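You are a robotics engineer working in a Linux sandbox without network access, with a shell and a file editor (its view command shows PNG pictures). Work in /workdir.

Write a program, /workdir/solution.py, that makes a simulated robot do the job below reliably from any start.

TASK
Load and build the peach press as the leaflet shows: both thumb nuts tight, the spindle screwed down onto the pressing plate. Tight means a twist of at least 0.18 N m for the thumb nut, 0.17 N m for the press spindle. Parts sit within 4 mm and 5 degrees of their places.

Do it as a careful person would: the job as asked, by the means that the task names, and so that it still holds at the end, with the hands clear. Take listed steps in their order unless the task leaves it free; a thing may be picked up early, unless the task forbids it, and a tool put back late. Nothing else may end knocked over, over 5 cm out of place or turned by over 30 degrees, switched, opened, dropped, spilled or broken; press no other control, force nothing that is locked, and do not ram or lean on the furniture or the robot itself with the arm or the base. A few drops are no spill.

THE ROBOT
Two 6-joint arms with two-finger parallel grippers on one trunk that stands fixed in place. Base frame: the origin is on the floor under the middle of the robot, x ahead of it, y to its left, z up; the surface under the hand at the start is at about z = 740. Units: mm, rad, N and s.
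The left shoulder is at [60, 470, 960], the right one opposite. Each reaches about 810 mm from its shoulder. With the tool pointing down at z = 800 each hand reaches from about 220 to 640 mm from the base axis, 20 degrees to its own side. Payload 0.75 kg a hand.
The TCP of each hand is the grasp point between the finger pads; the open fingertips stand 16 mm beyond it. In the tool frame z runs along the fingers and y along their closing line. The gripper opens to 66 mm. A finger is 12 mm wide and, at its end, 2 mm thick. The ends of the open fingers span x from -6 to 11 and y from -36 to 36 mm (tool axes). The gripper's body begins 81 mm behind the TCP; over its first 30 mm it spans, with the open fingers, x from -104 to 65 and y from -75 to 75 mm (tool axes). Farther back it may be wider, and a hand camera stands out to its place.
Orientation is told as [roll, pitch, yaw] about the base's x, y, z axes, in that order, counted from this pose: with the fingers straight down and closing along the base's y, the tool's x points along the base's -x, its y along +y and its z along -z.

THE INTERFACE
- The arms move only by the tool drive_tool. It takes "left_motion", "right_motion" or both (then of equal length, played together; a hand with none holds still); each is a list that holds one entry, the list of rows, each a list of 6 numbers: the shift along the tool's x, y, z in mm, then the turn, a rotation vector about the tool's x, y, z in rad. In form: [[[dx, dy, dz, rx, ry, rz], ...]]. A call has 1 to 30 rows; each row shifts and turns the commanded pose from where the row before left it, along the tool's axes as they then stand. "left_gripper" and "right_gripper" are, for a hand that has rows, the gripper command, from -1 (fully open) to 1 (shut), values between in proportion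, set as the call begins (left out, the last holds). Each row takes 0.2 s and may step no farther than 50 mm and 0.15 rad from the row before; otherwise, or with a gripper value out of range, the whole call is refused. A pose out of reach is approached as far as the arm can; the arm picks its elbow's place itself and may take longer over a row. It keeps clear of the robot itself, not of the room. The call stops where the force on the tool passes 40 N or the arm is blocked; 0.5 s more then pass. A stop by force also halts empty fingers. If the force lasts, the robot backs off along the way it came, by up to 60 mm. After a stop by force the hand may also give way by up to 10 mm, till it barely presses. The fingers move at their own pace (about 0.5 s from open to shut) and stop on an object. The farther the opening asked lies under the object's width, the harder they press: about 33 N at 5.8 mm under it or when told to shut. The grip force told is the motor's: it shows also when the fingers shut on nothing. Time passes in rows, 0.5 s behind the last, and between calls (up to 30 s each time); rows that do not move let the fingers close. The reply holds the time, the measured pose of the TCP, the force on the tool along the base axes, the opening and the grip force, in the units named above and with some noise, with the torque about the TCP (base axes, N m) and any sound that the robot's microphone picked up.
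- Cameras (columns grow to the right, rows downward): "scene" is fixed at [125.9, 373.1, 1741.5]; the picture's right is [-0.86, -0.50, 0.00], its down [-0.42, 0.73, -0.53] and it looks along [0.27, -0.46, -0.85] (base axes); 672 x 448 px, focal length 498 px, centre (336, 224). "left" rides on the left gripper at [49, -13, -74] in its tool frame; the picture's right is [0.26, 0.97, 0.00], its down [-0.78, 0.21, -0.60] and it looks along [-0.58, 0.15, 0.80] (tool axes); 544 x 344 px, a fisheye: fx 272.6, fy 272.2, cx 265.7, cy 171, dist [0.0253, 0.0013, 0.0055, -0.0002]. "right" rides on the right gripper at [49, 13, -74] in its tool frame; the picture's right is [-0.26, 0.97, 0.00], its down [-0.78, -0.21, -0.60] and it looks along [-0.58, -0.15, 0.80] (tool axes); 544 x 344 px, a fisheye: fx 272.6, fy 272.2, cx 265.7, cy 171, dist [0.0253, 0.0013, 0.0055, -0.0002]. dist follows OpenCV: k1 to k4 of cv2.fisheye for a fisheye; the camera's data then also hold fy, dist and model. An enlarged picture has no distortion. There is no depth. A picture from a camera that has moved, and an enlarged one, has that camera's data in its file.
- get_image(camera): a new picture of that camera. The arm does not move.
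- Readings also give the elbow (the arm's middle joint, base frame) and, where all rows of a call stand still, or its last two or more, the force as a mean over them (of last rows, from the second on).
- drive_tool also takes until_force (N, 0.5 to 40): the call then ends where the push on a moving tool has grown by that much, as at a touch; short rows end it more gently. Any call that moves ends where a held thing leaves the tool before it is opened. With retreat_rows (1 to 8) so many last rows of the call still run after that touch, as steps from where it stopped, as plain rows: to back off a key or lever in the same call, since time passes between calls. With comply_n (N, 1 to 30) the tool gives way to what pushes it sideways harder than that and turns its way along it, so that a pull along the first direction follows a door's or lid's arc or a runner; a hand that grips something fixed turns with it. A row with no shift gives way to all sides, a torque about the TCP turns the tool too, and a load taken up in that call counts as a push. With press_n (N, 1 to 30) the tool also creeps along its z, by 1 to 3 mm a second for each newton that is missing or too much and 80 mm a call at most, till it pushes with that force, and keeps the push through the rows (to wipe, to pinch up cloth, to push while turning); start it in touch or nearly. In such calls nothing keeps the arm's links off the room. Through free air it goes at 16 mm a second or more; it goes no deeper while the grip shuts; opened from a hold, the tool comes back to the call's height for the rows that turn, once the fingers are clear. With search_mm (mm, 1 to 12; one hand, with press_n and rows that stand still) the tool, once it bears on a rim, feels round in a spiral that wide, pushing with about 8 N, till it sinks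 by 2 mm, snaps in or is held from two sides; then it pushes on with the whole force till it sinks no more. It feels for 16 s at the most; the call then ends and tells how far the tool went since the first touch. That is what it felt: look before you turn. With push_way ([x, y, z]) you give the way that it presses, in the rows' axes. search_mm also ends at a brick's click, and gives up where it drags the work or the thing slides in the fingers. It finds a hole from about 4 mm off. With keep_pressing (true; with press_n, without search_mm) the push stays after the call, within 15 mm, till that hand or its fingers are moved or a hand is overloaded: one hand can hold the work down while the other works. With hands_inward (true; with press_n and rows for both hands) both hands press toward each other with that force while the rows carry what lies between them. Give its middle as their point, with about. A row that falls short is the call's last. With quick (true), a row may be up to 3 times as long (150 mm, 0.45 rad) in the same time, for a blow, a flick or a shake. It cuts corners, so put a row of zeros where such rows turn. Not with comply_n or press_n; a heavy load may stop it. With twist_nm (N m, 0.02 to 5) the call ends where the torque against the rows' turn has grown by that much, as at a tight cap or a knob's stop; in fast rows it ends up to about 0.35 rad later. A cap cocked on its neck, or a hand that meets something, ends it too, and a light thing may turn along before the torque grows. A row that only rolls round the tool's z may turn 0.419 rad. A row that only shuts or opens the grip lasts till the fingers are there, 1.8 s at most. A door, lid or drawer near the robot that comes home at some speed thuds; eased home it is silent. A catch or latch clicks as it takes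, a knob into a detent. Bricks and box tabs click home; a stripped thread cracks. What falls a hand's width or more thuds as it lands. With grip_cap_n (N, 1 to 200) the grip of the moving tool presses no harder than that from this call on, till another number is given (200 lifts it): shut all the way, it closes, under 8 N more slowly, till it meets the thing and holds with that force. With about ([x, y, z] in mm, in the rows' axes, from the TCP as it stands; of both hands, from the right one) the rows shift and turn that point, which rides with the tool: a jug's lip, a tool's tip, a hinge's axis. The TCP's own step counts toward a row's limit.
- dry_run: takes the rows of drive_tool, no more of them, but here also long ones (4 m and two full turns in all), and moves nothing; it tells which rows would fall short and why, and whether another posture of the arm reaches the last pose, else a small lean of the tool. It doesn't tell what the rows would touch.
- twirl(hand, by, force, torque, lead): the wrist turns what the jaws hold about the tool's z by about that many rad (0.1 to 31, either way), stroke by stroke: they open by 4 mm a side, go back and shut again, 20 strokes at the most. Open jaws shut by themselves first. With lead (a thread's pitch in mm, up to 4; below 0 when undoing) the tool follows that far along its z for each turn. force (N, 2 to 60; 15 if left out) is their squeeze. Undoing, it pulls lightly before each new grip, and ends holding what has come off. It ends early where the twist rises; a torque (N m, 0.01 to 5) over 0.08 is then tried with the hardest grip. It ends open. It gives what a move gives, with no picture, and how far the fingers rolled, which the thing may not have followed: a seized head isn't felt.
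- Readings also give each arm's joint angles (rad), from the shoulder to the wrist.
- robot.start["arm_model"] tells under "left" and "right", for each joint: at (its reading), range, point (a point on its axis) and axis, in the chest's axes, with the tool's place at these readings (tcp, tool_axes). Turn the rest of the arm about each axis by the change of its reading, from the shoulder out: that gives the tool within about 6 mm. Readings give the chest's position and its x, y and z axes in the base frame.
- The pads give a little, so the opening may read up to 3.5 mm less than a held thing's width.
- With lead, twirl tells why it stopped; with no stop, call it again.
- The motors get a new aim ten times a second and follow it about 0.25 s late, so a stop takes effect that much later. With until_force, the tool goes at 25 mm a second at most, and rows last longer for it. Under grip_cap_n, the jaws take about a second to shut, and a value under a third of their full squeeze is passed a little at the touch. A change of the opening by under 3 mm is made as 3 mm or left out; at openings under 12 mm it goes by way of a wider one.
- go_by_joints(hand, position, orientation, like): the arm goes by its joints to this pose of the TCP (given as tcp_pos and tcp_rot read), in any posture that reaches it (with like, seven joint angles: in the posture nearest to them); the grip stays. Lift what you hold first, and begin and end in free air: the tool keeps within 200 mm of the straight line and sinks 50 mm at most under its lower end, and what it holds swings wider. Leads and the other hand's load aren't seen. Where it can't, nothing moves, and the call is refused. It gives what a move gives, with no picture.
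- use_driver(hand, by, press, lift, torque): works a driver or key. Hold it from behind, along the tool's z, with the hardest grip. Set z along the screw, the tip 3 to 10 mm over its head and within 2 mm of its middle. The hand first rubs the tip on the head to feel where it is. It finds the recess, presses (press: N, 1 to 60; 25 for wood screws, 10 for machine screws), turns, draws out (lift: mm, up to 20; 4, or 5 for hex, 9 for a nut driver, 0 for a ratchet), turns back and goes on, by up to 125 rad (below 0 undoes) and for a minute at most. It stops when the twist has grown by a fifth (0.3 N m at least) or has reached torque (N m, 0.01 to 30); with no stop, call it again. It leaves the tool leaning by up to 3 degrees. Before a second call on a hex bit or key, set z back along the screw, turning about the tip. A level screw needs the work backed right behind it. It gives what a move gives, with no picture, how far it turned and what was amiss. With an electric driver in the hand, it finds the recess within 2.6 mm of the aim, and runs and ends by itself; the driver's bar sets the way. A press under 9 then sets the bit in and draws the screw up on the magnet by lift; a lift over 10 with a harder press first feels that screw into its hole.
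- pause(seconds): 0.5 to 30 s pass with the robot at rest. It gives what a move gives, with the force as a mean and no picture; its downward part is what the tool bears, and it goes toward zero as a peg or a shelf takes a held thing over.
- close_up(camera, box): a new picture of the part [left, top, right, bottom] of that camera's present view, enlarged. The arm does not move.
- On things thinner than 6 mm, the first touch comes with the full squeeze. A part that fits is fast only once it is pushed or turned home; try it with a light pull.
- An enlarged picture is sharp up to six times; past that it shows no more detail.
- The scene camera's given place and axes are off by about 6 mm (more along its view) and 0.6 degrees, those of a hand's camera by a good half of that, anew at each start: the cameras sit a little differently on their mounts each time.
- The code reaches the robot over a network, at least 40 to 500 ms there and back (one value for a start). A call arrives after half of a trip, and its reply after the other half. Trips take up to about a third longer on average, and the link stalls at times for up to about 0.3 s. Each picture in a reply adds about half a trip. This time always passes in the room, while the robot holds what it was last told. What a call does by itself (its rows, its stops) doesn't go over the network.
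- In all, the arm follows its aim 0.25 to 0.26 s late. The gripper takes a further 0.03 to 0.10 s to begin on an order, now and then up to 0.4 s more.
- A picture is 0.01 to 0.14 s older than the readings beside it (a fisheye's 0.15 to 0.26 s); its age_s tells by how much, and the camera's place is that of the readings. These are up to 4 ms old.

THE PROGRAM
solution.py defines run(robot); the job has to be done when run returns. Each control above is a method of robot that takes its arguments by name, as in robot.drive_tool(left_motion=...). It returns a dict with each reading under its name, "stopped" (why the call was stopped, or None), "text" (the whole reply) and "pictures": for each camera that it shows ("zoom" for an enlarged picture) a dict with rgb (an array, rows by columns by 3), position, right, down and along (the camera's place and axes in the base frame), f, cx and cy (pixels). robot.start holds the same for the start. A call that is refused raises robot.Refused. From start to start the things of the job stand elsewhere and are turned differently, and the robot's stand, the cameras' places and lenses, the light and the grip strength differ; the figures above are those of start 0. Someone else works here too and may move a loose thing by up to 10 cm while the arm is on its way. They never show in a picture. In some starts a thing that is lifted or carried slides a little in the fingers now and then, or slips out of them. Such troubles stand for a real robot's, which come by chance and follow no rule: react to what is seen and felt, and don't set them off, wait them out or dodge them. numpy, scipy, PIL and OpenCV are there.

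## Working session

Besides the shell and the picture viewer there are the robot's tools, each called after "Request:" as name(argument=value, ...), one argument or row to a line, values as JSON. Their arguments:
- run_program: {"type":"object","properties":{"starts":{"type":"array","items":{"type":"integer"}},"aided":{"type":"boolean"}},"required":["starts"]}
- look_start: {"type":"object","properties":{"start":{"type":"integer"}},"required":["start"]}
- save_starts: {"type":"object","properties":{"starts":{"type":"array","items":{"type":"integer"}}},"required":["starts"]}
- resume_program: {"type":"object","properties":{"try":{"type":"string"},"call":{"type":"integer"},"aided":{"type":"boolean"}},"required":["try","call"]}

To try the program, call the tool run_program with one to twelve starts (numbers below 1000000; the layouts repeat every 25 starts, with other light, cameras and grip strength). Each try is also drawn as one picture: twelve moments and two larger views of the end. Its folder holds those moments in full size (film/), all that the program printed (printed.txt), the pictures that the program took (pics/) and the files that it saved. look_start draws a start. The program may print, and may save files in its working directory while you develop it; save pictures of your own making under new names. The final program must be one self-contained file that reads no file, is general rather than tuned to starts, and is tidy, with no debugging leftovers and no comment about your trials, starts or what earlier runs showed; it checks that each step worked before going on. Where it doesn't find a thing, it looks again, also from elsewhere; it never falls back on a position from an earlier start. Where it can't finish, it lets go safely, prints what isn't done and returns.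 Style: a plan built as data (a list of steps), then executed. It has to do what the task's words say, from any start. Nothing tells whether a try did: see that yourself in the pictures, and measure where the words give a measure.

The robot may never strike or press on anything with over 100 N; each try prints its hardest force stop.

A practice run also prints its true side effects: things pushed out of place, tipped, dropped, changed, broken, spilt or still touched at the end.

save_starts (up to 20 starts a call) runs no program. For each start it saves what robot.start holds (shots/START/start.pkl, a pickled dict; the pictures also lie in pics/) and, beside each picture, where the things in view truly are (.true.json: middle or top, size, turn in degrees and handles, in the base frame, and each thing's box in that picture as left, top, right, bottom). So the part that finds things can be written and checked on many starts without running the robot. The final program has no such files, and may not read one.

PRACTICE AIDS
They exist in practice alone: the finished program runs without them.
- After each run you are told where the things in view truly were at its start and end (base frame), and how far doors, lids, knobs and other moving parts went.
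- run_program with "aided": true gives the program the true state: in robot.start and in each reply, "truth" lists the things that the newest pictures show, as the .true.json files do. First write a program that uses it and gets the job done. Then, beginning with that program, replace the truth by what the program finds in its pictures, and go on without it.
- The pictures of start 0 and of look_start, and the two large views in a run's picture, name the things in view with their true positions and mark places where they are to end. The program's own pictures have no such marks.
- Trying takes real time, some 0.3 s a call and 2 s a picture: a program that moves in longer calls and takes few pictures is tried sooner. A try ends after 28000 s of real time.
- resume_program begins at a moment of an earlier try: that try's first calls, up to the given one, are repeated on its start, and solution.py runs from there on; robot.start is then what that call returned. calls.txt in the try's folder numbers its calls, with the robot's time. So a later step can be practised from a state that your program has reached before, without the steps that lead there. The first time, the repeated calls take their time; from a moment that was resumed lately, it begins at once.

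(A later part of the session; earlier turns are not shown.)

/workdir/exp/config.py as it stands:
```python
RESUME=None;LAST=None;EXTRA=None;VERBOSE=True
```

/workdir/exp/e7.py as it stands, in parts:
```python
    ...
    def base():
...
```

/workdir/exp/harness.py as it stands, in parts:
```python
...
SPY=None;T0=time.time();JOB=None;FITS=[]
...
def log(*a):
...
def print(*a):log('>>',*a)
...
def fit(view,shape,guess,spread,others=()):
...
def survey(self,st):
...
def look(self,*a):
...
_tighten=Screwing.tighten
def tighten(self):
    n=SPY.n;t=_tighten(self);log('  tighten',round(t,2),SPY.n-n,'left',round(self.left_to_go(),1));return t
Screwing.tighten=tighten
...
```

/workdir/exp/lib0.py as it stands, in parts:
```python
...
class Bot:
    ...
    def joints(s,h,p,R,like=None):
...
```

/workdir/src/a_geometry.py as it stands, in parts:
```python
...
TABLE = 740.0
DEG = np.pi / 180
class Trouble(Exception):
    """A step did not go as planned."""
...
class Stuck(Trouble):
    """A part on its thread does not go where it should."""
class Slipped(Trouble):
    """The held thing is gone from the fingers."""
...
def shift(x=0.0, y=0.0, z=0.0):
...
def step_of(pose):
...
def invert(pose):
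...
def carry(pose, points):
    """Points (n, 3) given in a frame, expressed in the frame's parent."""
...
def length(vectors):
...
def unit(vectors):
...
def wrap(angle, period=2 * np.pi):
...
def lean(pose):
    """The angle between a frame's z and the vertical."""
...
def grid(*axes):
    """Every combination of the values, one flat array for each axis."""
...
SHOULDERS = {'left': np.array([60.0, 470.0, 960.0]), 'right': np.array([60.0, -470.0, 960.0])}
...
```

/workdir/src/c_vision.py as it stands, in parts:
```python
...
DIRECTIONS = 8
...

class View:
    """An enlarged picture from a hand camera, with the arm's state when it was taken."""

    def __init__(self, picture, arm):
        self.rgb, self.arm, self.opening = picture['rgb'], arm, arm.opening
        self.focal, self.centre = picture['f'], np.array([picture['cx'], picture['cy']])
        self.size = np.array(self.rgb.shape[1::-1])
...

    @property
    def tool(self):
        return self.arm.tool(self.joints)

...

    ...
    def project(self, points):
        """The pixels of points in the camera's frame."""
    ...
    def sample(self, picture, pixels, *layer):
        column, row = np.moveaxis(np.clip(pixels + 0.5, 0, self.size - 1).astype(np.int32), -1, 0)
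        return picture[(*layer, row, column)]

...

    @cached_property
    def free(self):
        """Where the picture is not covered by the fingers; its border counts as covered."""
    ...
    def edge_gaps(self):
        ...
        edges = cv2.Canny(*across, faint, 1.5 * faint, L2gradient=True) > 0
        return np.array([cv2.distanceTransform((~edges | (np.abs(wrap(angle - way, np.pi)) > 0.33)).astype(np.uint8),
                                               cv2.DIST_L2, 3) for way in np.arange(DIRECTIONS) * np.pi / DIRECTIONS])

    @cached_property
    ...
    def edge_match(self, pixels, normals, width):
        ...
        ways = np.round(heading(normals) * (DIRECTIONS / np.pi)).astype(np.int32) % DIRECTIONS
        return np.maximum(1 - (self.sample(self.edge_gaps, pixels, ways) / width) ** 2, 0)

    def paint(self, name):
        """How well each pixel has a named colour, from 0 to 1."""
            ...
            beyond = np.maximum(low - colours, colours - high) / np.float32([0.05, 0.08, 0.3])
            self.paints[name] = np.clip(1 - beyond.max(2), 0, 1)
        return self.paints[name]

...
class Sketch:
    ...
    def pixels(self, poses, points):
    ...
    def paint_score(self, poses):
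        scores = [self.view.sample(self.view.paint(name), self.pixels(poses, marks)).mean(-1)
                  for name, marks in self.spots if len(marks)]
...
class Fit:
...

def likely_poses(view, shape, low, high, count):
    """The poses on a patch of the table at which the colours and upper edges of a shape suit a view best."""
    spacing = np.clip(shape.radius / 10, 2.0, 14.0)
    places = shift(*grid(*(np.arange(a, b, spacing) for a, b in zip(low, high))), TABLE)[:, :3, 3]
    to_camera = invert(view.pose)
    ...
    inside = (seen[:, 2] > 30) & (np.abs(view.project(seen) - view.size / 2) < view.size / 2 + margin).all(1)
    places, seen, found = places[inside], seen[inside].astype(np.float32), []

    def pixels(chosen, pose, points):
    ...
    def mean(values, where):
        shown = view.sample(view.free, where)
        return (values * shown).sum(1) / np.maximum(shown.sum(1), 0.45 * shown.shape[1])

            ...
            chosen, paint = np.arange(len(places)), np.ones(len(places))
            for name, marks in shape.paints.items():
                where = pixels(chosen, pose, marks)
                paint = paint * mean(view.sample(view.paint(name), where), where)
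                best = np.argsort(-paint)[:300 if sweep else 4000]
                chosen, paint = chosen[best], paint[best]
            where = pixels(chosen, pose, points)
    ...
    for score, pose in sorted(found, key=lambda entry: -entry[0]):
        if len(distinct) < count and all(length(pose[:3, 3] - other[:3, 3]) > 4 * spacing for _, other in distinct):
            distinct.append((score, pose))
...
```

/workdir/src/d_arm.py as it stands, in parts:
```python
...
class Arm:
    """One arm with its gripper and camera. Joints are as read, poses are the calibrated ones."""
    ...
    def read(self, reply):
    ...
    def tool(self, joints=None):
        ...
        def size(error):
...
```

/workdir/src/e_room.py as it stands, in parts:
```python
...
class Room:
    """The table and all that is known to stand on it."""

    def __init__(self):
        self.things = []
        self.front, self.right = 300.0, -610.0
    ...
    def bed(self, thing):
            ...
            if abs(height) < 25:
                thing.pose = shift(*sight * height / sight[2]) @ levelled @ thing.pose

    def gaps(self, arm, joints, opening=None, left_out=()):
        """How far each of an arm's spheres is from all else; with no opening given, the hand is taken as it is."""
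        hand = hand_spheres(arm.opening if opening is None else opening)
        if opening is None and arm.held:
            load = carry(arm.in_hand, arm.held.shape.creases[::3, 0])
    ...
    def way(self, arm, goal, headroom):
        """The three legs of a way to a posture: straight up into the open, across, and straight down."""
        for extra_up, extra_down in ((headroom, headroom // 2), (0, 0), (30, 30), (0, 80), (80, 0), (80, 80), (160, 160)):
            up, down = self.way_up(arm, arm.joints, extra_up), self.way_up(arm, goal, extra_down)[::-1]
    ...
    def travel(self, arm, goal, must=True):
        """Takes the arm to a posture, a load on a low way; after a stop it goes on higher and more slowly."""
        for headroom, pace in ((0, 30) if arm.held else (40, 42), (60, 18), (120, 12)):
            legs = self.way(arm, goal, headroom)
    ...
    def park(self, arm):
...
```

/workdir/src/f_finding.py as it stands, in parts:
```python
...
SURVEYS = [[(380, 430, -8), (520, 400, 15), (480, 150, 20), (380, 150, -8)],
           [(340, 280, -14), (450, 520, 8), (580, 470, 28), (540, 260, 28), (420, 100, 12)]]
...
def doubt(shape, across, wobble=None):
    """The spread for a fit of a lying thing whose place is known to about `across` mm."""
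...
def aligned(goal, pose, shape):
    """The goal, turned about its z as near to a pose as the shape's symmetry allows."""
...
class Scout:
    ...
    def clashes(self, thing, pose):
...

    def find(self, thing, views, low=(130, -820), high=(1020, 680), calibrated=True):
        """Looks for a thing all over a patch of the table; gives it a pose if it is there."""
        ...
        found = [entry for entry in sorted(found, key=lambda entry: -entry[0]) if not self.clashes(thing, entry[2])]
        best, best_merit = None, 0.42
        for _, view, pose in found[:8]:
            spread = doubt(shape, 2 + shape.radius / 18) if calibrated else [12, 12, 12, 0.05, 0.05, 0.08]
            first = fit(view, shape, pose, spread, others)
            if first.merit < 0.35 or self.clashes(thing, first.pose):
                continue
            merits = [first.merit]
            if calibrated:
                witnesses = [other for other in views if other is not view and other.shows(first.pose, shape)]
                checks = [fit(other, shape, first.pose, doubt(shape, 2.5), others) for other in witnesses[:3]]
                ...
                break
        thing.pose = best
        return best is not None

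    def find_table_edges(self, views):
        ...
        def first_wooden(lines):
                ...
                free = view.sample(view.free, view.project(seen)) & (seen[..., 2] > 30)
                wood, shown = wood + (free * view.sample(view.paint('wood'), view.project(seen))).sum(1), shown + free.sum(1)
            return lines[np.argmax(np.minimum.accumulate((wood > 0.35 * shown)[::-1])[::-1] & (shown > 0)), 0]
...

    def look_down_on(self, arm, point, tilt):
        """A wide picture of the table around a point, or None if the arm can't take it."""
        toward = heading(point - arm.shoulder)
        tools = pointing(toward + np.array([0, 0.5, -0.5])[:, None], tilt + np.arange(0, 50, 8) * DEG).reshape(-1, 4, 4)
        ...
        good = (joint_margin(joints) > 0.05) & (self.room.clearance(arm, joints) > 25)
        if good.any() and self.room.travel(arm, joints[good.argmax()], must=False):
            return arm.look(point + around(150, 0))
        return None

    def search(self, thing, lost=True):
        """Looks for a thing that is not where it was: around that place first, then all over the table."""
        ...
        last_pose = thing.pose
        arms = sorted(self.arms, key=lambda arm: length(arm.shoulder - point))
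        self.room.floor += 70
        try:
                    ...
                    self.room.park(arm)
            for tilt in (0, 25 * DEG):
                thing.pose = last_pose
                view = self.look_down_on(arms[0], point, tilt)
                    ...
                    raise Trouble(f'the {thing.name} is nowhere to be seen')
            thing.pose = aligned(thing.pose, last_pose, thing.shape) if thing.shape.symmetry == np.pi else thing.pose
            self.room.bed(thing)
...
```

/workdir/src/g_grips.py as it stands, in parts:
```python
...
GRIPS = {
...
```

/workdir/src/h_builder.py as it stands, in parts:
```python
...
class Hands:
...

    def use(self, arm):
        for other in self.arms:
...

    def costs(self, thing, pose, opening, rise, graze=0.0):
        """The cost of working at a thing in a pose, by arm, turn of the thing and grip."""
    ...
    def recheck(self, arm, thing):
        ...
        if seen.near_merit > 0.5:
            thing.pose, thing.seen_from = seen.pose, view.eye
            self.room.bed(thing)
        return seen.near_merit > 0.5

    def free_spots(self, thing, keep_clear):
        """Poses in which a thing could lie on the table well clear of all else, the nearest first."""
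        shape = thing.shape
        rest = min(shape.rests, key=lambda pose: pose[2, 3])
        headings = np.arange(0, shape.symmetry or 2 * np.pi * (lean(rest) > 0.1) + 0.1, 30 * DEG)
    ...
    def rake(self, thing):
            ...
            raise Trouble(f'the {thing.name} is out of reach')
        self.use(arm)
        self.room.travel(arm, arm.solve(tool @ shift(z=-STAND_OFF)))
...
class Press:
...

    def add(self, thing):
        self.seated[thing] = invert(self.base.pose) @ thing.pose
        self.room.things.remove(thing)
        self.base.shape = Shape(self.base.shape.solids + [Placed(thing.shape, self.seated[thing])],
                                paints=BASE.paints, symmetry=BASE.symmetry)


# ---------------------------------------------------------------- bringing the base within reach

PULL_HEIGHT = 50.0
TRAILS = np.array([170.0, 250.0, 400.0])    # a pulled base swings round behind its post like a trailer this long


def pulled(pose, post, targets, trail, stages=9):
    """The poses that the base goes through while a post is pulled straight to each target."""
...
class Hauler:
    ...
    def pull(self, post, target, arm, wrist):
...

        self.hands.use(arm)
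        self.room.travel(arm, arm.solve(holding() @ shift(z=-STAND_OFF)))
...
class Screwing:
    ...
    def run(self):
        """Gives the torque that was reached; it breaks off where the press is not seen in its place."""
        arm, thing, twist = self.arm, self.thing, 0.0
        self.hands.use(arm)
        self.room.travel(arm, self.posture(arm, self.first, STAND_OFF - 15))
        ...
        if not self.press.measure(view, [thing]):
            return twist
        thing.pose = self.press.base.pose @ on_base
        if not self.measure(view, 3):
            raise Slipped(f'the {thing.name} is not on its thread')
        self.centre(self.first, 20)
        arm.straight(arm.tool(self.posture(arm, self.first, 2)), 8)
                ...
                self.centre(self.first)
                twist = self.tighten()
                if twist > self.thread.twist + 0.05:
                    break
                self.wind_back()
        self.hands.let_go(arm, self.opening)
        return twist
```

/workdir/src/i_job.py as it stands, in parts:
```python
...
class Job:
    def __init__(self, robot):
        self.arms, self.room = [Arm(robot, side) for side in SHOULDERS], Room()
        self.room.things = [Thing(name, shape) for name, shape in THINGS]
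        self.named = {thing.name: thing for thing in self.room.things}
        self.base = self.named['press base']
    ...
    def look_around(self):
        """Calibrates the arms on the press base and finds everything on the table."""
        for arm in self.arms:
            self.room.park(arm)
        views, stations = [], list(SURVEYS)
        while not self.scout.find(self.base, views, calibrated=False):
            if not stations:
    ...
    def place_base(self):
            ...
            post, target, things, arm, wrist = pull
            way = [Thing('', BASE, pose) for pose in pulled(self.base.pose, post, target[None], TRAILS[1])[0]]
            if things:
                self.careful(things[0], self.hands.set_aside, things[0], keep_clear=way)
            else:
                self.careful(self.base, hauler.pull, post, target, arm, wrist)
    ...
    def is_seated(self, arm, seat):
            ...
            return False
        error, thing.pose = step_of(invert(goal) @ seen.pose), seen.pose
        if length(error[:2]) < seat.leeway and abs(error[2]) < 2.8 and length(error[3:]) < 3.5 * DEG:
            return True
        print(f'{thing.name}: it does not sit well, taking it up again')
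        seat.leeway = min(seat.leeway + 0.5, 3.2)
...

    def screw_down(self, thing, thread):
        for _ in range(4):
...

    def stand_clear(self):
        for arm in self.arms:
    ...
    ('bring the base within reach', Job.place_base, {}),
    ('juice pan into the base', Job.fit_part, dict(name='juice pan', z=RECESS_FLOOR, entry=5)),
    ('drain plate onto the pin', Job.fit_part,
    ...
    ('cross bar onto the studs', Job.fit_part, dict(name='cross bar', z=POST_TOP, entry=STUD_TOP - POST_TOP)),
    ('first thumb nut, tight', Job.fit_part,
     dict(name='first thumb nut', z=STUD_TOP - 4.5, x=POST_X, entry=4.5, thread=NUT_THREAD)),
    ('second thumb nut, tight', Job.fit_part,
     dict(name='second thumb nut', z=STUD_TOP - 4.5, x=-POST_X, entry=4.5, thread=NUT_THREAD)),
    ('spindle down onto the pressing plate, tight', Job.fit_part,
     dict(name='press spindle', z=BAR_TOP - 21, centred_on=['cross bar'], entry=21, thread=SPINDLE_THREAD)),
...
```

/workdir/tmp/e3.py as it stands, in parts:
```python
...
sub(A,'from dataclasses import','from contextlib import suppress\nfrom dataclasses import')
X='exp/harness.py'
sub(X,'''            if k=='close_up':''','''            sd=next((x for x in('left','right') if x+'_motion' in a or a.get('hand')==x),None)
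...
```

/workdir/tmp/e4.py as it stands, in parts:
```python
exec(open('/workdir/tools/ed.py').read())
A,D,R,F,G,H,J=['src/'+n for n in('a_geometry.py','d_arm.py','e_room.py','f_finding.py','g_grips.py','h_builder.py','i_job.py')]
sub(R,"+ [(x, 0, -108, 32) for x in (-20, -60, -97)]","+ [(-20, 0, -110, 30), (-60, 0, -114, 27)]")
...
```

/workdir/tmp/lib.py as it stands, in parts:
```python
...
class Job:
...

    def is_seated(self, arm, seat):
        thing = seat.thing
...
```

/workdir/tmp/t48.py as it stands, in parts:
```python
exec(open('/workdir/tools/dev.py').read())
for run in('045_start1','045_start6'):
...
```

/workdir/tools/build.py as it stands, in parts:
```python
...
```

```bash
cd /workdir; for r in 043_start9 043_start10 045_start2 045_start6; do grep -h 'is_seated\|does not sit' runs/$r/log.txt | sed 's/^\[[0-9]* [0-9]*s [0-9]*\] *//; s/is_seated //' | cut -c1-110; done; sed -n '/^\[82[0-9] /,/^\[91[0-9] /p' runs/045_start2/log.txt | grep -v settle | cut -c1-150
```

```text
PAN e0.73 p1.00 s0.87 moved [0.2 0.8 0.2] [-0.  -0.2  0. ] truth [-4.1  0.3  0.8]
DRAIN e0.90 p0.99 s0.94 moved [ 1.  -0.1 -1. ] [ 0.2  1.3 -0. ] truth [-4.8 -0.5 -1.3]
RING e0.86 p0.74 s1.00 moved [-1.3 -0.7 -1.2] [ 0.3  0.6 -0. ] truth [-2.6 -0.1 -0.4]
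DIVIDER e0.79 p0.99 s1.00 moved [-0.9 -0.1 -1.2] [-0.2  0.1 -0. ] truth [-4.5  0.1  0.3]
RING e0.96 p0.62 s1.00 moved [-0.7  0.5 -0.4] [0.2 0.8 0. ] truth [-4.3 -0.4 -0.6]
SLEEVE e0.88 p1.00 s0.77 moved [-0.1 -0.3 -0.2] [ 0.6  1.  -0. ] truth [-4.4 -0.1 -1.1]
PRESSER e0.76 p0.69 s0.76 moved [ 2.2 -0.1  0.3] [ 0.6  0.8 -0. ] truth [-4.2 -1.2 -1.1]
BAR e0.89 p1.00 s0.77 moved [-0.7 -0.3 -1.2] [-0.1 -0.4 -0.1] truth [-3.1  0.4 -1.1]
NUT e0.80 p1.00 s1.00 moved [ 0.5 -1.5 -0.3] [0.1 0.4 0. ] truth [-3.1 -0.5  0.5]
NUT e0.81 p1.00 s1.00 moved [ 0.1 -0.9  0.9] [ 0.2 -0.1  0. ] truth [-3.4 -0.2  0.1]
SPINDLE e0.78 p1.00 s0.85 moved [ 3.  -1.2 -1.5] [-0.5 -0.7  0.2] truth [-1.  -1.  -1.5]
>> press spindle: it does not sit well, taking it up again
SPINDLE e0.86 p0.80 s1.00 moved [-0.3  0.4 -1.9] [ 0.3  0.1 -0. ] truth [-2.6  0.5 -1.9]
PAN e0.72 p1.00 s0.88 moved [-0.1 -0.6 -1. ] [0.1 0.6 0. ] truth [-8.8  4.7 -0.9]
DRAIN e0.94 p1.00 s1.00 moved [ 0.3  0.  -2.3] [-0.2 -0.4  0. ] truth [-9.1  6.2 -0.4]
RING e0.91 p0.63 s1.00 moved [ 0.2  0.4 -1.8] [-0.1  0.1 -0. ] truth [-9.2  5.1 -1.7]
DIVIDER e0.97 p1.00 s1.00 moved [-0.3  1.  -1.3] [ 0.  -0.1  0. ] truth [-9.3  5.1  0.4]
RING e0.93 p0.73 s1.00 moved [-0.5  0.3 -1.5] [ 0.2 -0.2  0. ] truth [-10.    4.4  -1.6]
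SLEEVE e0.91 p1.00 s0.75 moved [ 0.2 -1.3 -1.8] [0.2 0.3 0. ] truth [-9.3  5.1 -0.6]
PRESSER e0.77 p0.45 s0.62 moved [ 0.9 -0.3 -1.8] [ 0.4 -0.  -0. ] truth [-9.7  4.6 -1.2]
PAN e0.69 p0.98 s0.87 moved [0.5 1.5 0.4] [ 0.  -0.3 -0. ] truth [ 4.2 -0.7  1. ]
DRAIN e0.86 p0.96 s0.79 moved [ 1.  -0.3 -1.5] [0.5 1.3 0. ] truth [ 4.6 -1.4 -1.2]
RING e0.93 p0.68 s1.00 moved [-0.1 -0.3 -0.9] [ 0.  -0.1  0. ] truth [ 4.4 -1.7 -0.9]
DIVIDER e0.84 p0.77 s1.00 moved [ 0.4 -0.5 -1.3] [-0.2 -0.2 -0. ] truth [ 4.7 -0.4  0.8]
RING e0.91 p1.00 s1.00 moved [1.2 1.4 0.7] [-0.1  0.8 -0. ] truth [ 5.  -1.7 -0.6]
SLEEVE e0.86 p1.00 s0.74 moved [-0.2 -0.7 -1.5] [0.2 0.2 0. ] truth [ 4.2 -0.6 -0.7]
PRESSER e0.73 p0.38 s0.65 moved [-1.4 -0.7 -1. ] [ 0.4 -0.1  0. ] truth [ 4.9 -1.2 -0.4]
PRESSER e0.75 p0.40 s0.65 moved [-1.5 -0.7 -1. ] [ 0.4 -0.  -0. ] truth [ 4.9 -1.1 -0.4]
BAR e0.91 p1.00 s0.79 moved [-0.3 -0.4 -1. ] [-0.2  0.1  0. ] truth [ 5.1 -1.2 -0.8]
NUT e0.75 p0.82 s1.00 moved [-0.2  0.5  0.5] [-0.6  0.4 -0. ] truth [ 5.2 -2.   0.8]
NUT e0.84 p1.00 s1.00 moved [-1.1 -0.3  0.4] [-0.3  0.1  0. ] truth [ 4.8 -1.4 -0. ]
SPINDLE e0.79 p0.97 s0.87 moved [ 1.9 -1.1 -1.5] [-0.6 -0.7 58.3] truth [ 8.   0.2 -2.5]
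>> press spindle: it does not sit well, taking it up again
SPINDLE e0.88 p0.94 s1.00 moved [-0.4  0.1 -1.9] [ 0.1 -0.1 -0.4] truth [ 5.9 -0.8 -2.6]
PAN e0.68 p0.87 s0.87 moved [-0.8  0.1 -1. ] [ 0.3 -0.3  0. ] truth [-1.7  0.7 -0.3]
DRAIN e0.92 p1.00 s1.00 moved [-0.6 -0.1 -2.4] [ 0.1 -0.5  0. ] truth [-1.4  0.1 -1.4]
RING e0.81 p1.00 s1.00 moved [-1.3  2.5 -0.5] [0.1 0.3 0. ] truth [-2.1  0.7 -0.3]
>> first peach ring: it does not sit well, taking it up again
RING e0.86 p0.70 s1.00 moved [-0.5  1.1 -1.2] [-0.3  0.1  0. ] truth [-1.8  1.2 -0.6]
DIVIDER e0.73 p1.00 s1.00 moved [ 0.8 -0.3 -1.6] [-0.1  0.   0. ] truth [-2.2  0.8  0.4]
RING e0.93 p0.87 s1.00 moved [ 1.4 -0.3 -1.1] [ 0.4 -0.2  0. ] truth [-1.6  0.6 -0.6]
SLEEVE e0.94 p1.00 s0.74 moved [ 1.3 -0.2 -1.2] [ 0.4  0.1 -0. ] truth [-1.2  1.1 -1.2]
PRESSER e0.85 p0.70 s0.65 moved [ 0.9 -0.1 -1.1] [-0.6  0.4 -0. ] truth [-0.7  0.3 -1.4]
BAR e0.90 p1.00 s0.90 moved [-0.7 -0.6 -1.3] [ 0.1 -0.4  0. ] truth [-1.6  1.1 -0.9]
NUT e0.75 p1.00 s1.00 moved [ 0.2 -0.6 -1.2] [ 0.3 -0.  -0. ] truth [-1.8  0.8 -0.5]
NUT e0.26 p0.57 s1.00 moved [-1.   0.5 -0.4] [0.1 0.2 0. ] truth [-3.1  7.2  3.8]
NUT e0.31 p0.96 s1.00 moved [-1.8 -3.3 -9.1] [-32.2   8.7  -0.8] truth [-3.3  6.4 -6.2]
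  File "solution.py", line 1901, in is_seated
[822 1571s 2663] !! drive_tool ['stopped in row 10 (right hand): the torque grew by the amount asked; the commanded pose is now the measured one']
[823 1573s 2668]   stroke True left -0.6 [3.  2.4 1.9]
[831 1584s 2676]   ~ look base(327,-46,811,156,0) pan(326,-46,765,-142,0) drain(327,-46,760,-106,0) sleeve(327,-45,789,144,0) ring1(329,-46,793,-115,0
[831 1584s 2676]   measure NUT e0.83 p0.52 s1.00 moved [-1.7 -1.9 -0.1] [ 0.  -0.2  0. ] truth [ 4.9 -1.4 -0.1]
[840 1597s 2687]   grip right 29.2 21.2 tilt 0 q [0.84, 0.65, 1.18, 0.04, 1.34, -2.66]
[865 1629s 2800]   tighten 0.19 31 left -0.7
[867 1634s 2809]   grip right 29.2 7.7 tilt 0 q [0.84, 0.65, 1.18, 0.04, 1.34, -2.8]
[869 1641s 2831] !! drive_tool ['stopped in row 13 (right hand): the torque grew by the amount asked; the commanded pose is now the measured one']
[870 1643s 2836]   stroke True left -1.0 [-3.  -3.6 -0.2]
[876 1650s 2841]   ~ look pan(326,-45,765,-142,0)
[876 1650s 2842]   measure NUT e0.83 p0.60 s1.00 moved [-0.   0.   0.4] [ 0.  -0.1  0. ] truth [ 4.8 -1.4 -0.1]
[883 1661s 2850]   grip right 29.2 21.2 tilt 0 q [0.84, 0.65, 1.17, 0.04, 1.34, -2.66]
[908 1693s 2969]   tighten 0.26 31 left -0.6
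[911 1699s 2972] >> second thumb nut: tight at 0.26 N m
```

```bash
cd /workdir; cat > tmp/e5.py <<'E'
exec(open('/workdir/tools/ed.py').read())
A,D,R,F,G,H,J,V=['src/'+n for n in('a_geometry.py','d_arm.py','e_room.py','f_finding.py','g_grips.py','h_builder.py','i_job.py','c_vision.py')]
# lighter vision
sub(V,"self.focal, self.centre = picture['f'], np.array([picture['cx'], picture['cy']])","self.focal, self.centre = float(picture['f']), np.float32([picture['cx'], picture['cy']])")
sub(V,'''        column, row = np.moveaxis(np.clip(pixels + 0.5, 0, self.size - 1).astype(np.int32), -1, 0)
''','''        column, row = ((pixels[..., i] + 0.5).clip(0, int(self.size[i]) - 1).astype(np.int32) for i in (0, 1))
''')
sub(V,'''        return np.array([cv2.distanceTransform((~edges | (np.abs(wrap(angle - way, np.pi)) > 0.33)).astype(np.uint8),
                                               cv2.DIST_L2, 3) for way in np.arange(DIRECTIONS) * np.pi / DIRECTIONS])
''','''        return np.array([distance_to(edges & (np.abs(wrap(angle - way, np.pi)) < 0.33))
                         for way in np.arange(DIRECTIONS) * np.pi / DIRECTIONS], np.float16)
''')
sub(V,'''    @cached_property
    def colours(self):''','''    @property
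    def colours(self):''')
sub(V,"(self.sample(self.edge_gaps, pixels, ways) / width) ** 2","(self.sample(self.edge_gaps, pixels, ways).astype(np.float32) / width) ** 2")
sub(V,'''class View:''','''def distance_to(mask):
    return cv2.distanceTransform((~mask).astype(np.uint8), cv2.DIST_L2, 3).clip(0, 1000)


class View:''')
sub(V,"self.paints[name] = np.clip(1 - beyond.max(2), 0, 1)","self.paints[name] = np.clip(1 - beyond.max(2), 0, 1).astype(np.float16)")
sub(V,"self.pixels(poses, marks)).mean(-1)","self.pixels(poses, marks)).mean(-1, float)")
sub(V,"return (values * shown).sum(1) / np.maximum","return (values * shown).sum(1, np.float32) / np.maximum")
sub(F,"(free * view.sample(view.paint('wood'), view.project(seen))).sum(1)","(free * view.sample(view.paint('wood'), view.project(seen))).sum(1, float)")
sub(V,'''def likely_poses(view, shape, low, high, count):
    """The poses on a patch of the table at which''','''def likely_poses(view, shape, low, high, ground):
    """The three poses on a level patch at which''')
sub(V,"for a, b in zip(low, high))), TABLE)[:, :3, 3]","for a, b in zip(low, high))), ground)[:, :3, 3]")
sub(V,"    places = shift(*grid(*(np.arange(a, b, spacing) for a, b in zip(low, high))), ground)[:, :3, 3]","    places = np.array(grid(*(np.arange(a, b, spacing) for a, b in zip(low, high)), [ground])).T")
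sub(V,'''    places, seen, found = places[inside]''','''    for name, marks in shape.paints.items():
        reach = max(length(carry(rest, marks)).mean() for rest in shape.rests) + 2 * spacing
        far = view.sample(distance_to(view.paint(name) > 0.5), view.project(seen))
        inside &= far * seen[:, 2] < view.focal * reach
    places, seen, found = places[inside]''')
sub(V,"if len(distinct) < count and","if len(distinct) < 3 and")
# finding
cut(F,'    def find(self, thing','''        best, best_merit = None, 0.42''','''    def find(self, thing, views, low=(130, -820), high=(1020, 680), spread=None, heights=(0,)):
        """Looks for a thing all over a patch of the table; gives it a pose if it is there.

        With a `spread` of its own, for an arm not yet calibrated or a fallen thing, a single view has to do.
        """
        shape, others = thing.shape, self.room.others(thing)
        found = [(score, view, pose) for view, height in product(views, heights)
                 for score, pose in likely_poses(view, shape, low, high, TABLE + height)]
        found = [entry for entry in sorted(found, key=lambda entry: -entry[0]) if not self.clashes(thing, entry[2])]
''')
sub(F,'''            spread = doubt(shape, 2 + shape.radius / 18) if calibrated else [12, 12, 12, 0.05, 0.05, 0.08]
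            first = fit(view, shape, pose, spread, others)
''','''            first = fit(view, shape, pose, spread or doubt(shape, 2 + shape.radius / 18), others)
''')
sub(F,"            if calibrated:\n","            if not spread:\n")
sub(F,'''        thing.pose = best
        return best is not None''','''        thing.pose = thing.pose if best is None else best
        return best is not None''')
sub(J,"self.scout.find(self.base, views, calibrated=False)","self.scout.find(self.base, views, spread=[12, 12, 12, 0.05, 0.05, 0.08])")
cut(F,'''            for tilt in (0, 25 * DEG):
                thing.pose = last_pose''','''            thing.pose = aligned(thing.pose''','''            if not any(self.find_near(thing, arms[0], point, tilt) for tilt in (0, 25 * DEG)):
                self.room.park(arms[0])
                if not any(self.find(thing, self.survey(stations)) for stations in SURVEYS):
                    raise Trouble(f'the {thing.name} is nowhere to be seen')
''')
sub(F,'''    def search(self, thing, lost=True):''','''    def find_near(self, thing, arm, point, tilt):
        """Looks for a thing around a point: flat on the table, then leaning or on top of other things."""
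        view, patch = self.look_down_on(arm, point, tilt), (point[:2] - 170, point[:2] + 170)
        return view and (self.find(thing, [view], *patch) or thing.shape in GRIPS
                         and self.find(thing, [view], *patch, [4, 4, 8, 0.2, 0.2, 0.1], (4, 18, 40, 62, 90, 131)))

    def search(self, thing, lost=True):''')
# room
sub(R,'''        for extra_up, extra_down in ((headroom, headroom // 2), (0, 0),''','''        first = [int(np.clip(TABLE + 60 + headroom - arm.tool(end)[2, 3], 0, headroom)) for end in (arm.joints, goal)]
        for extra_up, extra_down in (first, (0, 0),''')
sub(R,"(40, 42), (60, 18), (120, 12))","(40, 42), (80, 18), (240, 12))")
sub(R,'''                thing.pose = shift(*sight * height / sight[2]) @ levelled @ thing.pose
''','''                thing.pose = shift(*sight * height / sight[2]) @ levelled @ thing.pose
        elif lean(rest) < 0.1:
            backs = shift(*np.outer(unit(thing.seen_from - thing.middle), np.arange(0, 6, 0.5)))
            sunk = np.min([other.distance(carry(backs, points)).min(1) for other in others], 0)
            thing.pose = backs[np.minimum(sunk, 0).argmax()] @ thing.pose
''')
# press
cut(H,'    def add(self, thing):','''

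# ---------------------------------------------------------------- bringing the base''','''    def add(self, thing):
        self.seated[thing] = invert(self.base.pose) @ thing.pose
        self.room.things.remove(thing)
        self.reshape()

    def remove(self, thing):
        thing.pose = self.base.pose @ self.seated.pop(thing)
        self.room.things.append(thing)
        self.reshape()

    def reshape(self):
        self.base.shape = Shape(BASE.solids + [Placed(thing.shape, pose) for thing, pose in self.seated.items()],
                                paints=BASE.paints, symmetry=BASE.symmetry)
''')
sub(H,'''        arm, thing, twist = self.arm, self.thing, 0.0
''','''        arm, thing, twists = self.arm, self.thing, [0.0]
''')
sub(H,'''            return twist
        thing.pose = self.press''','''            return 0.0
        thing.pose = self.press''')
sub(H,'''                twist = self.tighten()
                if twist > self.thread.twist + 0.05:
                    break
''','''                twists.append(self.tighten())
                if twists[-1] > self.thread.twist + 0.05 or len(twists) > 4:
                    break
''')
sub(H,'''        self.hands.let_go(arm, self.opening)
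        return twist
''','''        self.hands.let_go(arm, self.opening)
        return max(twists)
''')
sub(J,'''            way = [Thing('', BASE, pose) for pose in pulled(self.base.pose, post, target[None], TRAILS[1])[0]]
            if things:
''','''            if things:
                way = [Thing('', BASE, pose) for trail in TRAILS for pose in pulled(self.base.pose, post, target[None], trail)[0]]
''')
sub(J,'''        error, thing.pose = step_of(invert(goal) @ seen.pose), seen.pose
        if length(error[:2]) < seat.leeway and abs(error[2]) < 2.8 and length(error[3:]) < 3.5 * DEG:
            return True
''','''        thing.pose, thing.seen_from = seen.pose, view.eye
        height, sight = (invert(goal) @ seen.pose)[2, 3], unit(thing.middle - view.eye)
        if -6 < height < 3:
            thing.pose = shift(*sight * np.clip(-height / min(sight[2], -0.1), -6, 4)) @ seen.pose
            error = step_of(invert(goal) @ thing.pose)
            if length(error[:2]) < seat.leeway and length(error[3:]) < 3.5 * DEG:
                return True
''')
cut(J,'    def screw_down','    def stand_clear','''    def seat_part(self, name, z, x=0.0, centred_on=(), entry=0.0):
        thing = self.named[name]
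        seat = Seat(thing, z, x, [self.named[other] for other in centred_on], entry)
        if not any(self.careful(thing, self.try_seat, seat) for _ in range(12)):
            raise Trouble(f'the {name} could not be put in its place')
        self.press.add(thing)

    def try_screwing(self, thing, thread):
        """Screws a seated part down; tells whether it got tight."""
        self.press.remove(thing)
        try:
            screwing = Screwing(self.hands, self.press, thing, thread)
            twist = screwing.run()
        finally:
            self.press.add(thing)
        if twist < thread.twist:
            raise Trouble(f'the {thing.name} is not tight yet')
        if screwing.left_to_go() > 3.5:
            raise Stuck(f'the {thing.name} is stuck {screwing.left_to_go():.0f} mm over its seat')
        print(f'{thing.name}: tight at {twist:.2f} N m')
        return True

    def screw_part(self, name, thread, **seat):
        thing = self.named[name]
        self.seat_part(name, **seat)
        for _ in range(5):
            if self.careful(self.base, self.try_screwing, thing, thread):
                return
            if not self.is_on_thread(thing):
                self.press.remove(thing)
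                self.scout.search(thing)
                self.seat_part(name, **seat)
        raise Trouble(f'the {name} does not get tight')

    def is_on_thread(self, thing):
        pose = self.base.pose @ self.press.seated[thing]
        views = (self.scout.look_down_on(arm, pose[:3, 3], 0, 40) for arm in self.scout.nearest_first(pose[:3, 3]))
        view = next(filter(None, views), None)
        return not view or fit(view, thing.shape, pose, [3, 3, 4, 0.02, 0.02, 0]).near_merit > 0.4

''')
sub(H,'''        if not self.measure(view, 3):
            raise Slipped(f'the {thing.name} is not on its thread')
''','''        if not self.measure(view, 3):
            return 0.0
''')
sub(F,'''    def look_down_on(self, arm, point, tilt):
        """A wide picture of the table around a point, or None if the arm can't take it."""
''','''    def nearest_first(self, point):
        return sorted(self.arms, key=lambda arm: length(arm.shoulder - point))

    def look_down_on(self, arm, point, tilt, radius=150):
        """A picture of all that lies around a point, or None if the arm can't take it."""
''')
sub(F,'''        if good.any() and self.room.travel(arm, joints[good.argmax()], must=False):
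            return arm.look(point + around(150, 0))''','''        self.room.make_way(arm)
        if good.any() and self.room.travel(arm, joints[good.argmax()], must=False):
            return arm.look(point + around(radius, 0))''')
sub(F,'''        arms = sorted(self.arms, key=lambda arm: length(arm.shoulder - point))
''','''        arms = self.nearest_first(point)
''')
sub(F,'''            for arm in self.arms:
                if arm is not arms[0]:
                    self.room.park(arm)
''','')
sub(R,'''    def __init__(self):
        self.things = []''','''    def __init__(self, arms, things):
        self.arms, self.things = arms, things''')
s=open('/workdir/'+R).read()+'''
    def make_way(self, arm):
        for other in self.arms:
            if other is not arm:
                self.park(other)
''';open('/workdir/'+R,'w').write(s)
cut(H,'    def use(self, arm):','    def costs(','')
sub(H,'self.use(arm)','self.room.make_way(arm)',0);sub(H,'self.hands.use(arm)','self.room.make_way(arm)',0);sub(J,'self.hands.use(arm)','self.room.make_way(arm)',0)
sub(J,'''        self.arms, self.room = [Arm(robot, side) for side in SHOULDERS], Room()
        self.room.things = [Thing(name, shape) for name, shape in THINGS]
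''','''        self.arms = [Arm(robot, side) for side in SHOULDERS]
        self.room = Room(self.arms, [Thing(name, shape) for name, shape in THINGS])
''')
s=open('/workdir/'+J).read()
for n in("'first thumb nut, tight'","'second thumb nut, tight'","'spindle down onto the pressing plate, tight'"):s=s.replace(n+', Job.fit_part',n+', Job.screw_part')
open('/workdir/'+J,'w').write(s.replace('Job.fit_part','Job.seat_part'))
X='exp/harness.py'
sub(X,'''    n=SPY.n;t=_tighten(self);log('  tighten',round(t,2),SPY.n-n,'left',round(self.left_to_go(),1));return t''','''    n=SPY.n;TW.clear();t=_tighten(self);log('  tighten',round(t,2),SPY.n-n,'left',round(self.left_to_go(),1),' '.join(f'{100*a:.0f}/{100*(b-TW[0][1]):.0f}' for a,b in TW));return t
TW=[];_twist=Arm.twist
def twist(self):
    t=_twist(self);TW.append((t,self.joints[5]));return t
Arm.twist=twist''')
E
python tmp/e5.py && python tmp/t49.py | cut -c1-600 | grep -v '^$' | head -8; python tmp/t48.py; ls tmp/t1[25].py; cat tmp/t15.py | head -30
```

```text
rss 99
leaflet True 5.8 217; cross bar True 1.5 217; first peach ring True 2.0 230; second peach ring True 1.9 230; press spindle True 9.9 230; juice pan True 1.1 230; drain plate True 4.4 237; divider plate True 2.8 242; pressing plate True 4.7 244; plate board True 3.9 244; fruit dish True 3.3 244; first thumb nut True 1.8 263; second thumb nut True 1.6 263; press sleeve True 2.2 291; spindle rest True 2.4 291; Tue Dec 29 12:25:10 2026    /tmp/p
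         6359932 function calls (6357010 primitive calls) in 44.177 seconds
   Ordered by: internal time
   List reduced from 285 to 10 due to restriction <10>
   ncalls  tottime  percall  cumtime  percall filename:lineno(function)
    16023    7.232    0.000    7.232    0.000 /workdir/tmp/lib.py:449(project)
    11150    4.936    0.000    7.048    0.001 /workdir/tmp/lib.py:453(sample)
045_start1 224.0 [542.9  -41.46]
-78.0 [ 252. -128.] ['cross bar', 'juice pan'] right
   cross bar [ 404. -239.  748.] -> [ 429. -305.  740.] 2.346146699918202
-78.0 [ 252. -128.] ['juice pan'] right
   juice pan [357.  92. 754.] -> [359. 115. 740.] 2.030783353503237
-78.0 [ 252. -110.] ['juice pan'] right
   juice pan [359. 115. 754.] -> [324. 115. 740.] 2.0899957262577304
-78.0 [ 270. -128.] ['juice pan'] right
   juice pan [324. 115. 754.] -> [324. 115. 740.] 1.9998239387853092
-78.0 [ 270. -128.] ['juice pan'] right
   juice pan [324. 115. 754.] -> [324. 115. 740.] 1.9998239387853092
045_start6 228.0 [509.56  11.9 ]
-78.0 [306.  34.] ['juice pan'] right
   juice pan [414. 202. 754.] -> [363. 255. 740.] 2.2689992542548314
-78.0 [306.  34.] ['juice pan'] right
   juice pan [363. 255. 754.] -> [363. 255. 740.] 2.029824603446155
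-78.0 [306.  34.] ['juice pan'] right
   juice pan [363. 255. 754.] -> [363. 255. 740.] 2.029824603446155
-78.0 [306.  34.] ['juice pan'] right
   juice pan [363. 255. 754.] -> [363. 255. 740.] 2.029824603446155
-78.0 [306.  34.] ['juice pan'] right
   juice pan [363. 255. 754.] -> [363. 255. 740.] 2.029824603446155
tmp/t12.py
tmp/t15.py
exec(open('/workdir/tools/dev.py').read())
from layouts import layout
def fake(s):
    job=job_at('016_start0',1);used=[]
    for a in job.arms:a.correct(np.zeros(18))
    T=layout(s)
    if s in DATA:T=pickle.load(open(DATA[s],'rb'))['truth']
    for t in job.room.things:
        c=[x for x in T if x['name'] in t.name and not any(x is u for u in used)]
        if not c:t.pose=None;continue
        x=c[0];used.append(x);P=tpose(x)
        t.pose=P@shift(y=-96)@turn('x',63*DEG) if t.shape is LEAFLET else P@t.shape.rests[0]
    job.room.front=dict(zip(range(20),[244,200,200,172,168,200,228,200,200,200,164,200,176,228,228,200,224,168,248,200]))[s];job.room.right=-780
    return job
if __name__=='__main__':
  for s in range(20):
    job=fake(s);H=Hauler(job.hands,job.base);o=f'{s}: {job.base.pose[:2,3]} {heading(job.base.pose[:3,0])/DEG:.0f} cost {H.awkwardness(job.base.pose):.1f}';t0=time.time()
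    for i in range(3):
        p=H.next_pull()
        if p is None:break
        job.base.pose=pulled(job.base.pose,p[0],p[1][None],250)[0,-1]
        for t in p[2]:t.pose=None
        o+=f' -> {job.base.pose[:2,3].round()} {heading(job.base.pose[:3,0])/DEG:.0f} {p[3].side} cost {H.awkwardness(job.base.pose):.1f} {[t.name for t in p[2]]}'
    print(o,f'{time.time()-t0:.0f}s',flush=True)
```

```bash
cd /workdir && ls && wc -l src/* && cat tools/go.sh
```

```text
exp
pics
runs
shots
solution.py
src
start0
tmp
tools
   147 src/a_geometry.py
    54 src/b_parts.py
   204 src/b_shapes.py
    13 src/c_colours.py
   281 src/c_vision.py
   198 src/d_arm.py
   140 src/e_room.py
   192 src/f_finding.py
    81 src/g_grips.py
   519 src/h_builder.py
   221 src/i_job.py
  2050 total
#!/bin/bash
# go.sh [run i [last [extra [verbose]]]]
cd /workdir
if [ -n "$1" ] && [ "$1" != - ]; then R="('$1',$2)"; python -c "import pickle;print('resume call',pickle.load(open('runs/$1/state$2.pkl','rb'))['n'])"; else R=None; fi
X=None; [ -n "$4" ] && [ "$4" != - ] && X="'/workdir/$4'"
echo "RESUME=$R;LAST=${3:-None};EXTRA=$X;VERBOSE=${5:-True}" > exp/config.py
python tools/build.py exp/harness.py && python -c "import solution"
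```

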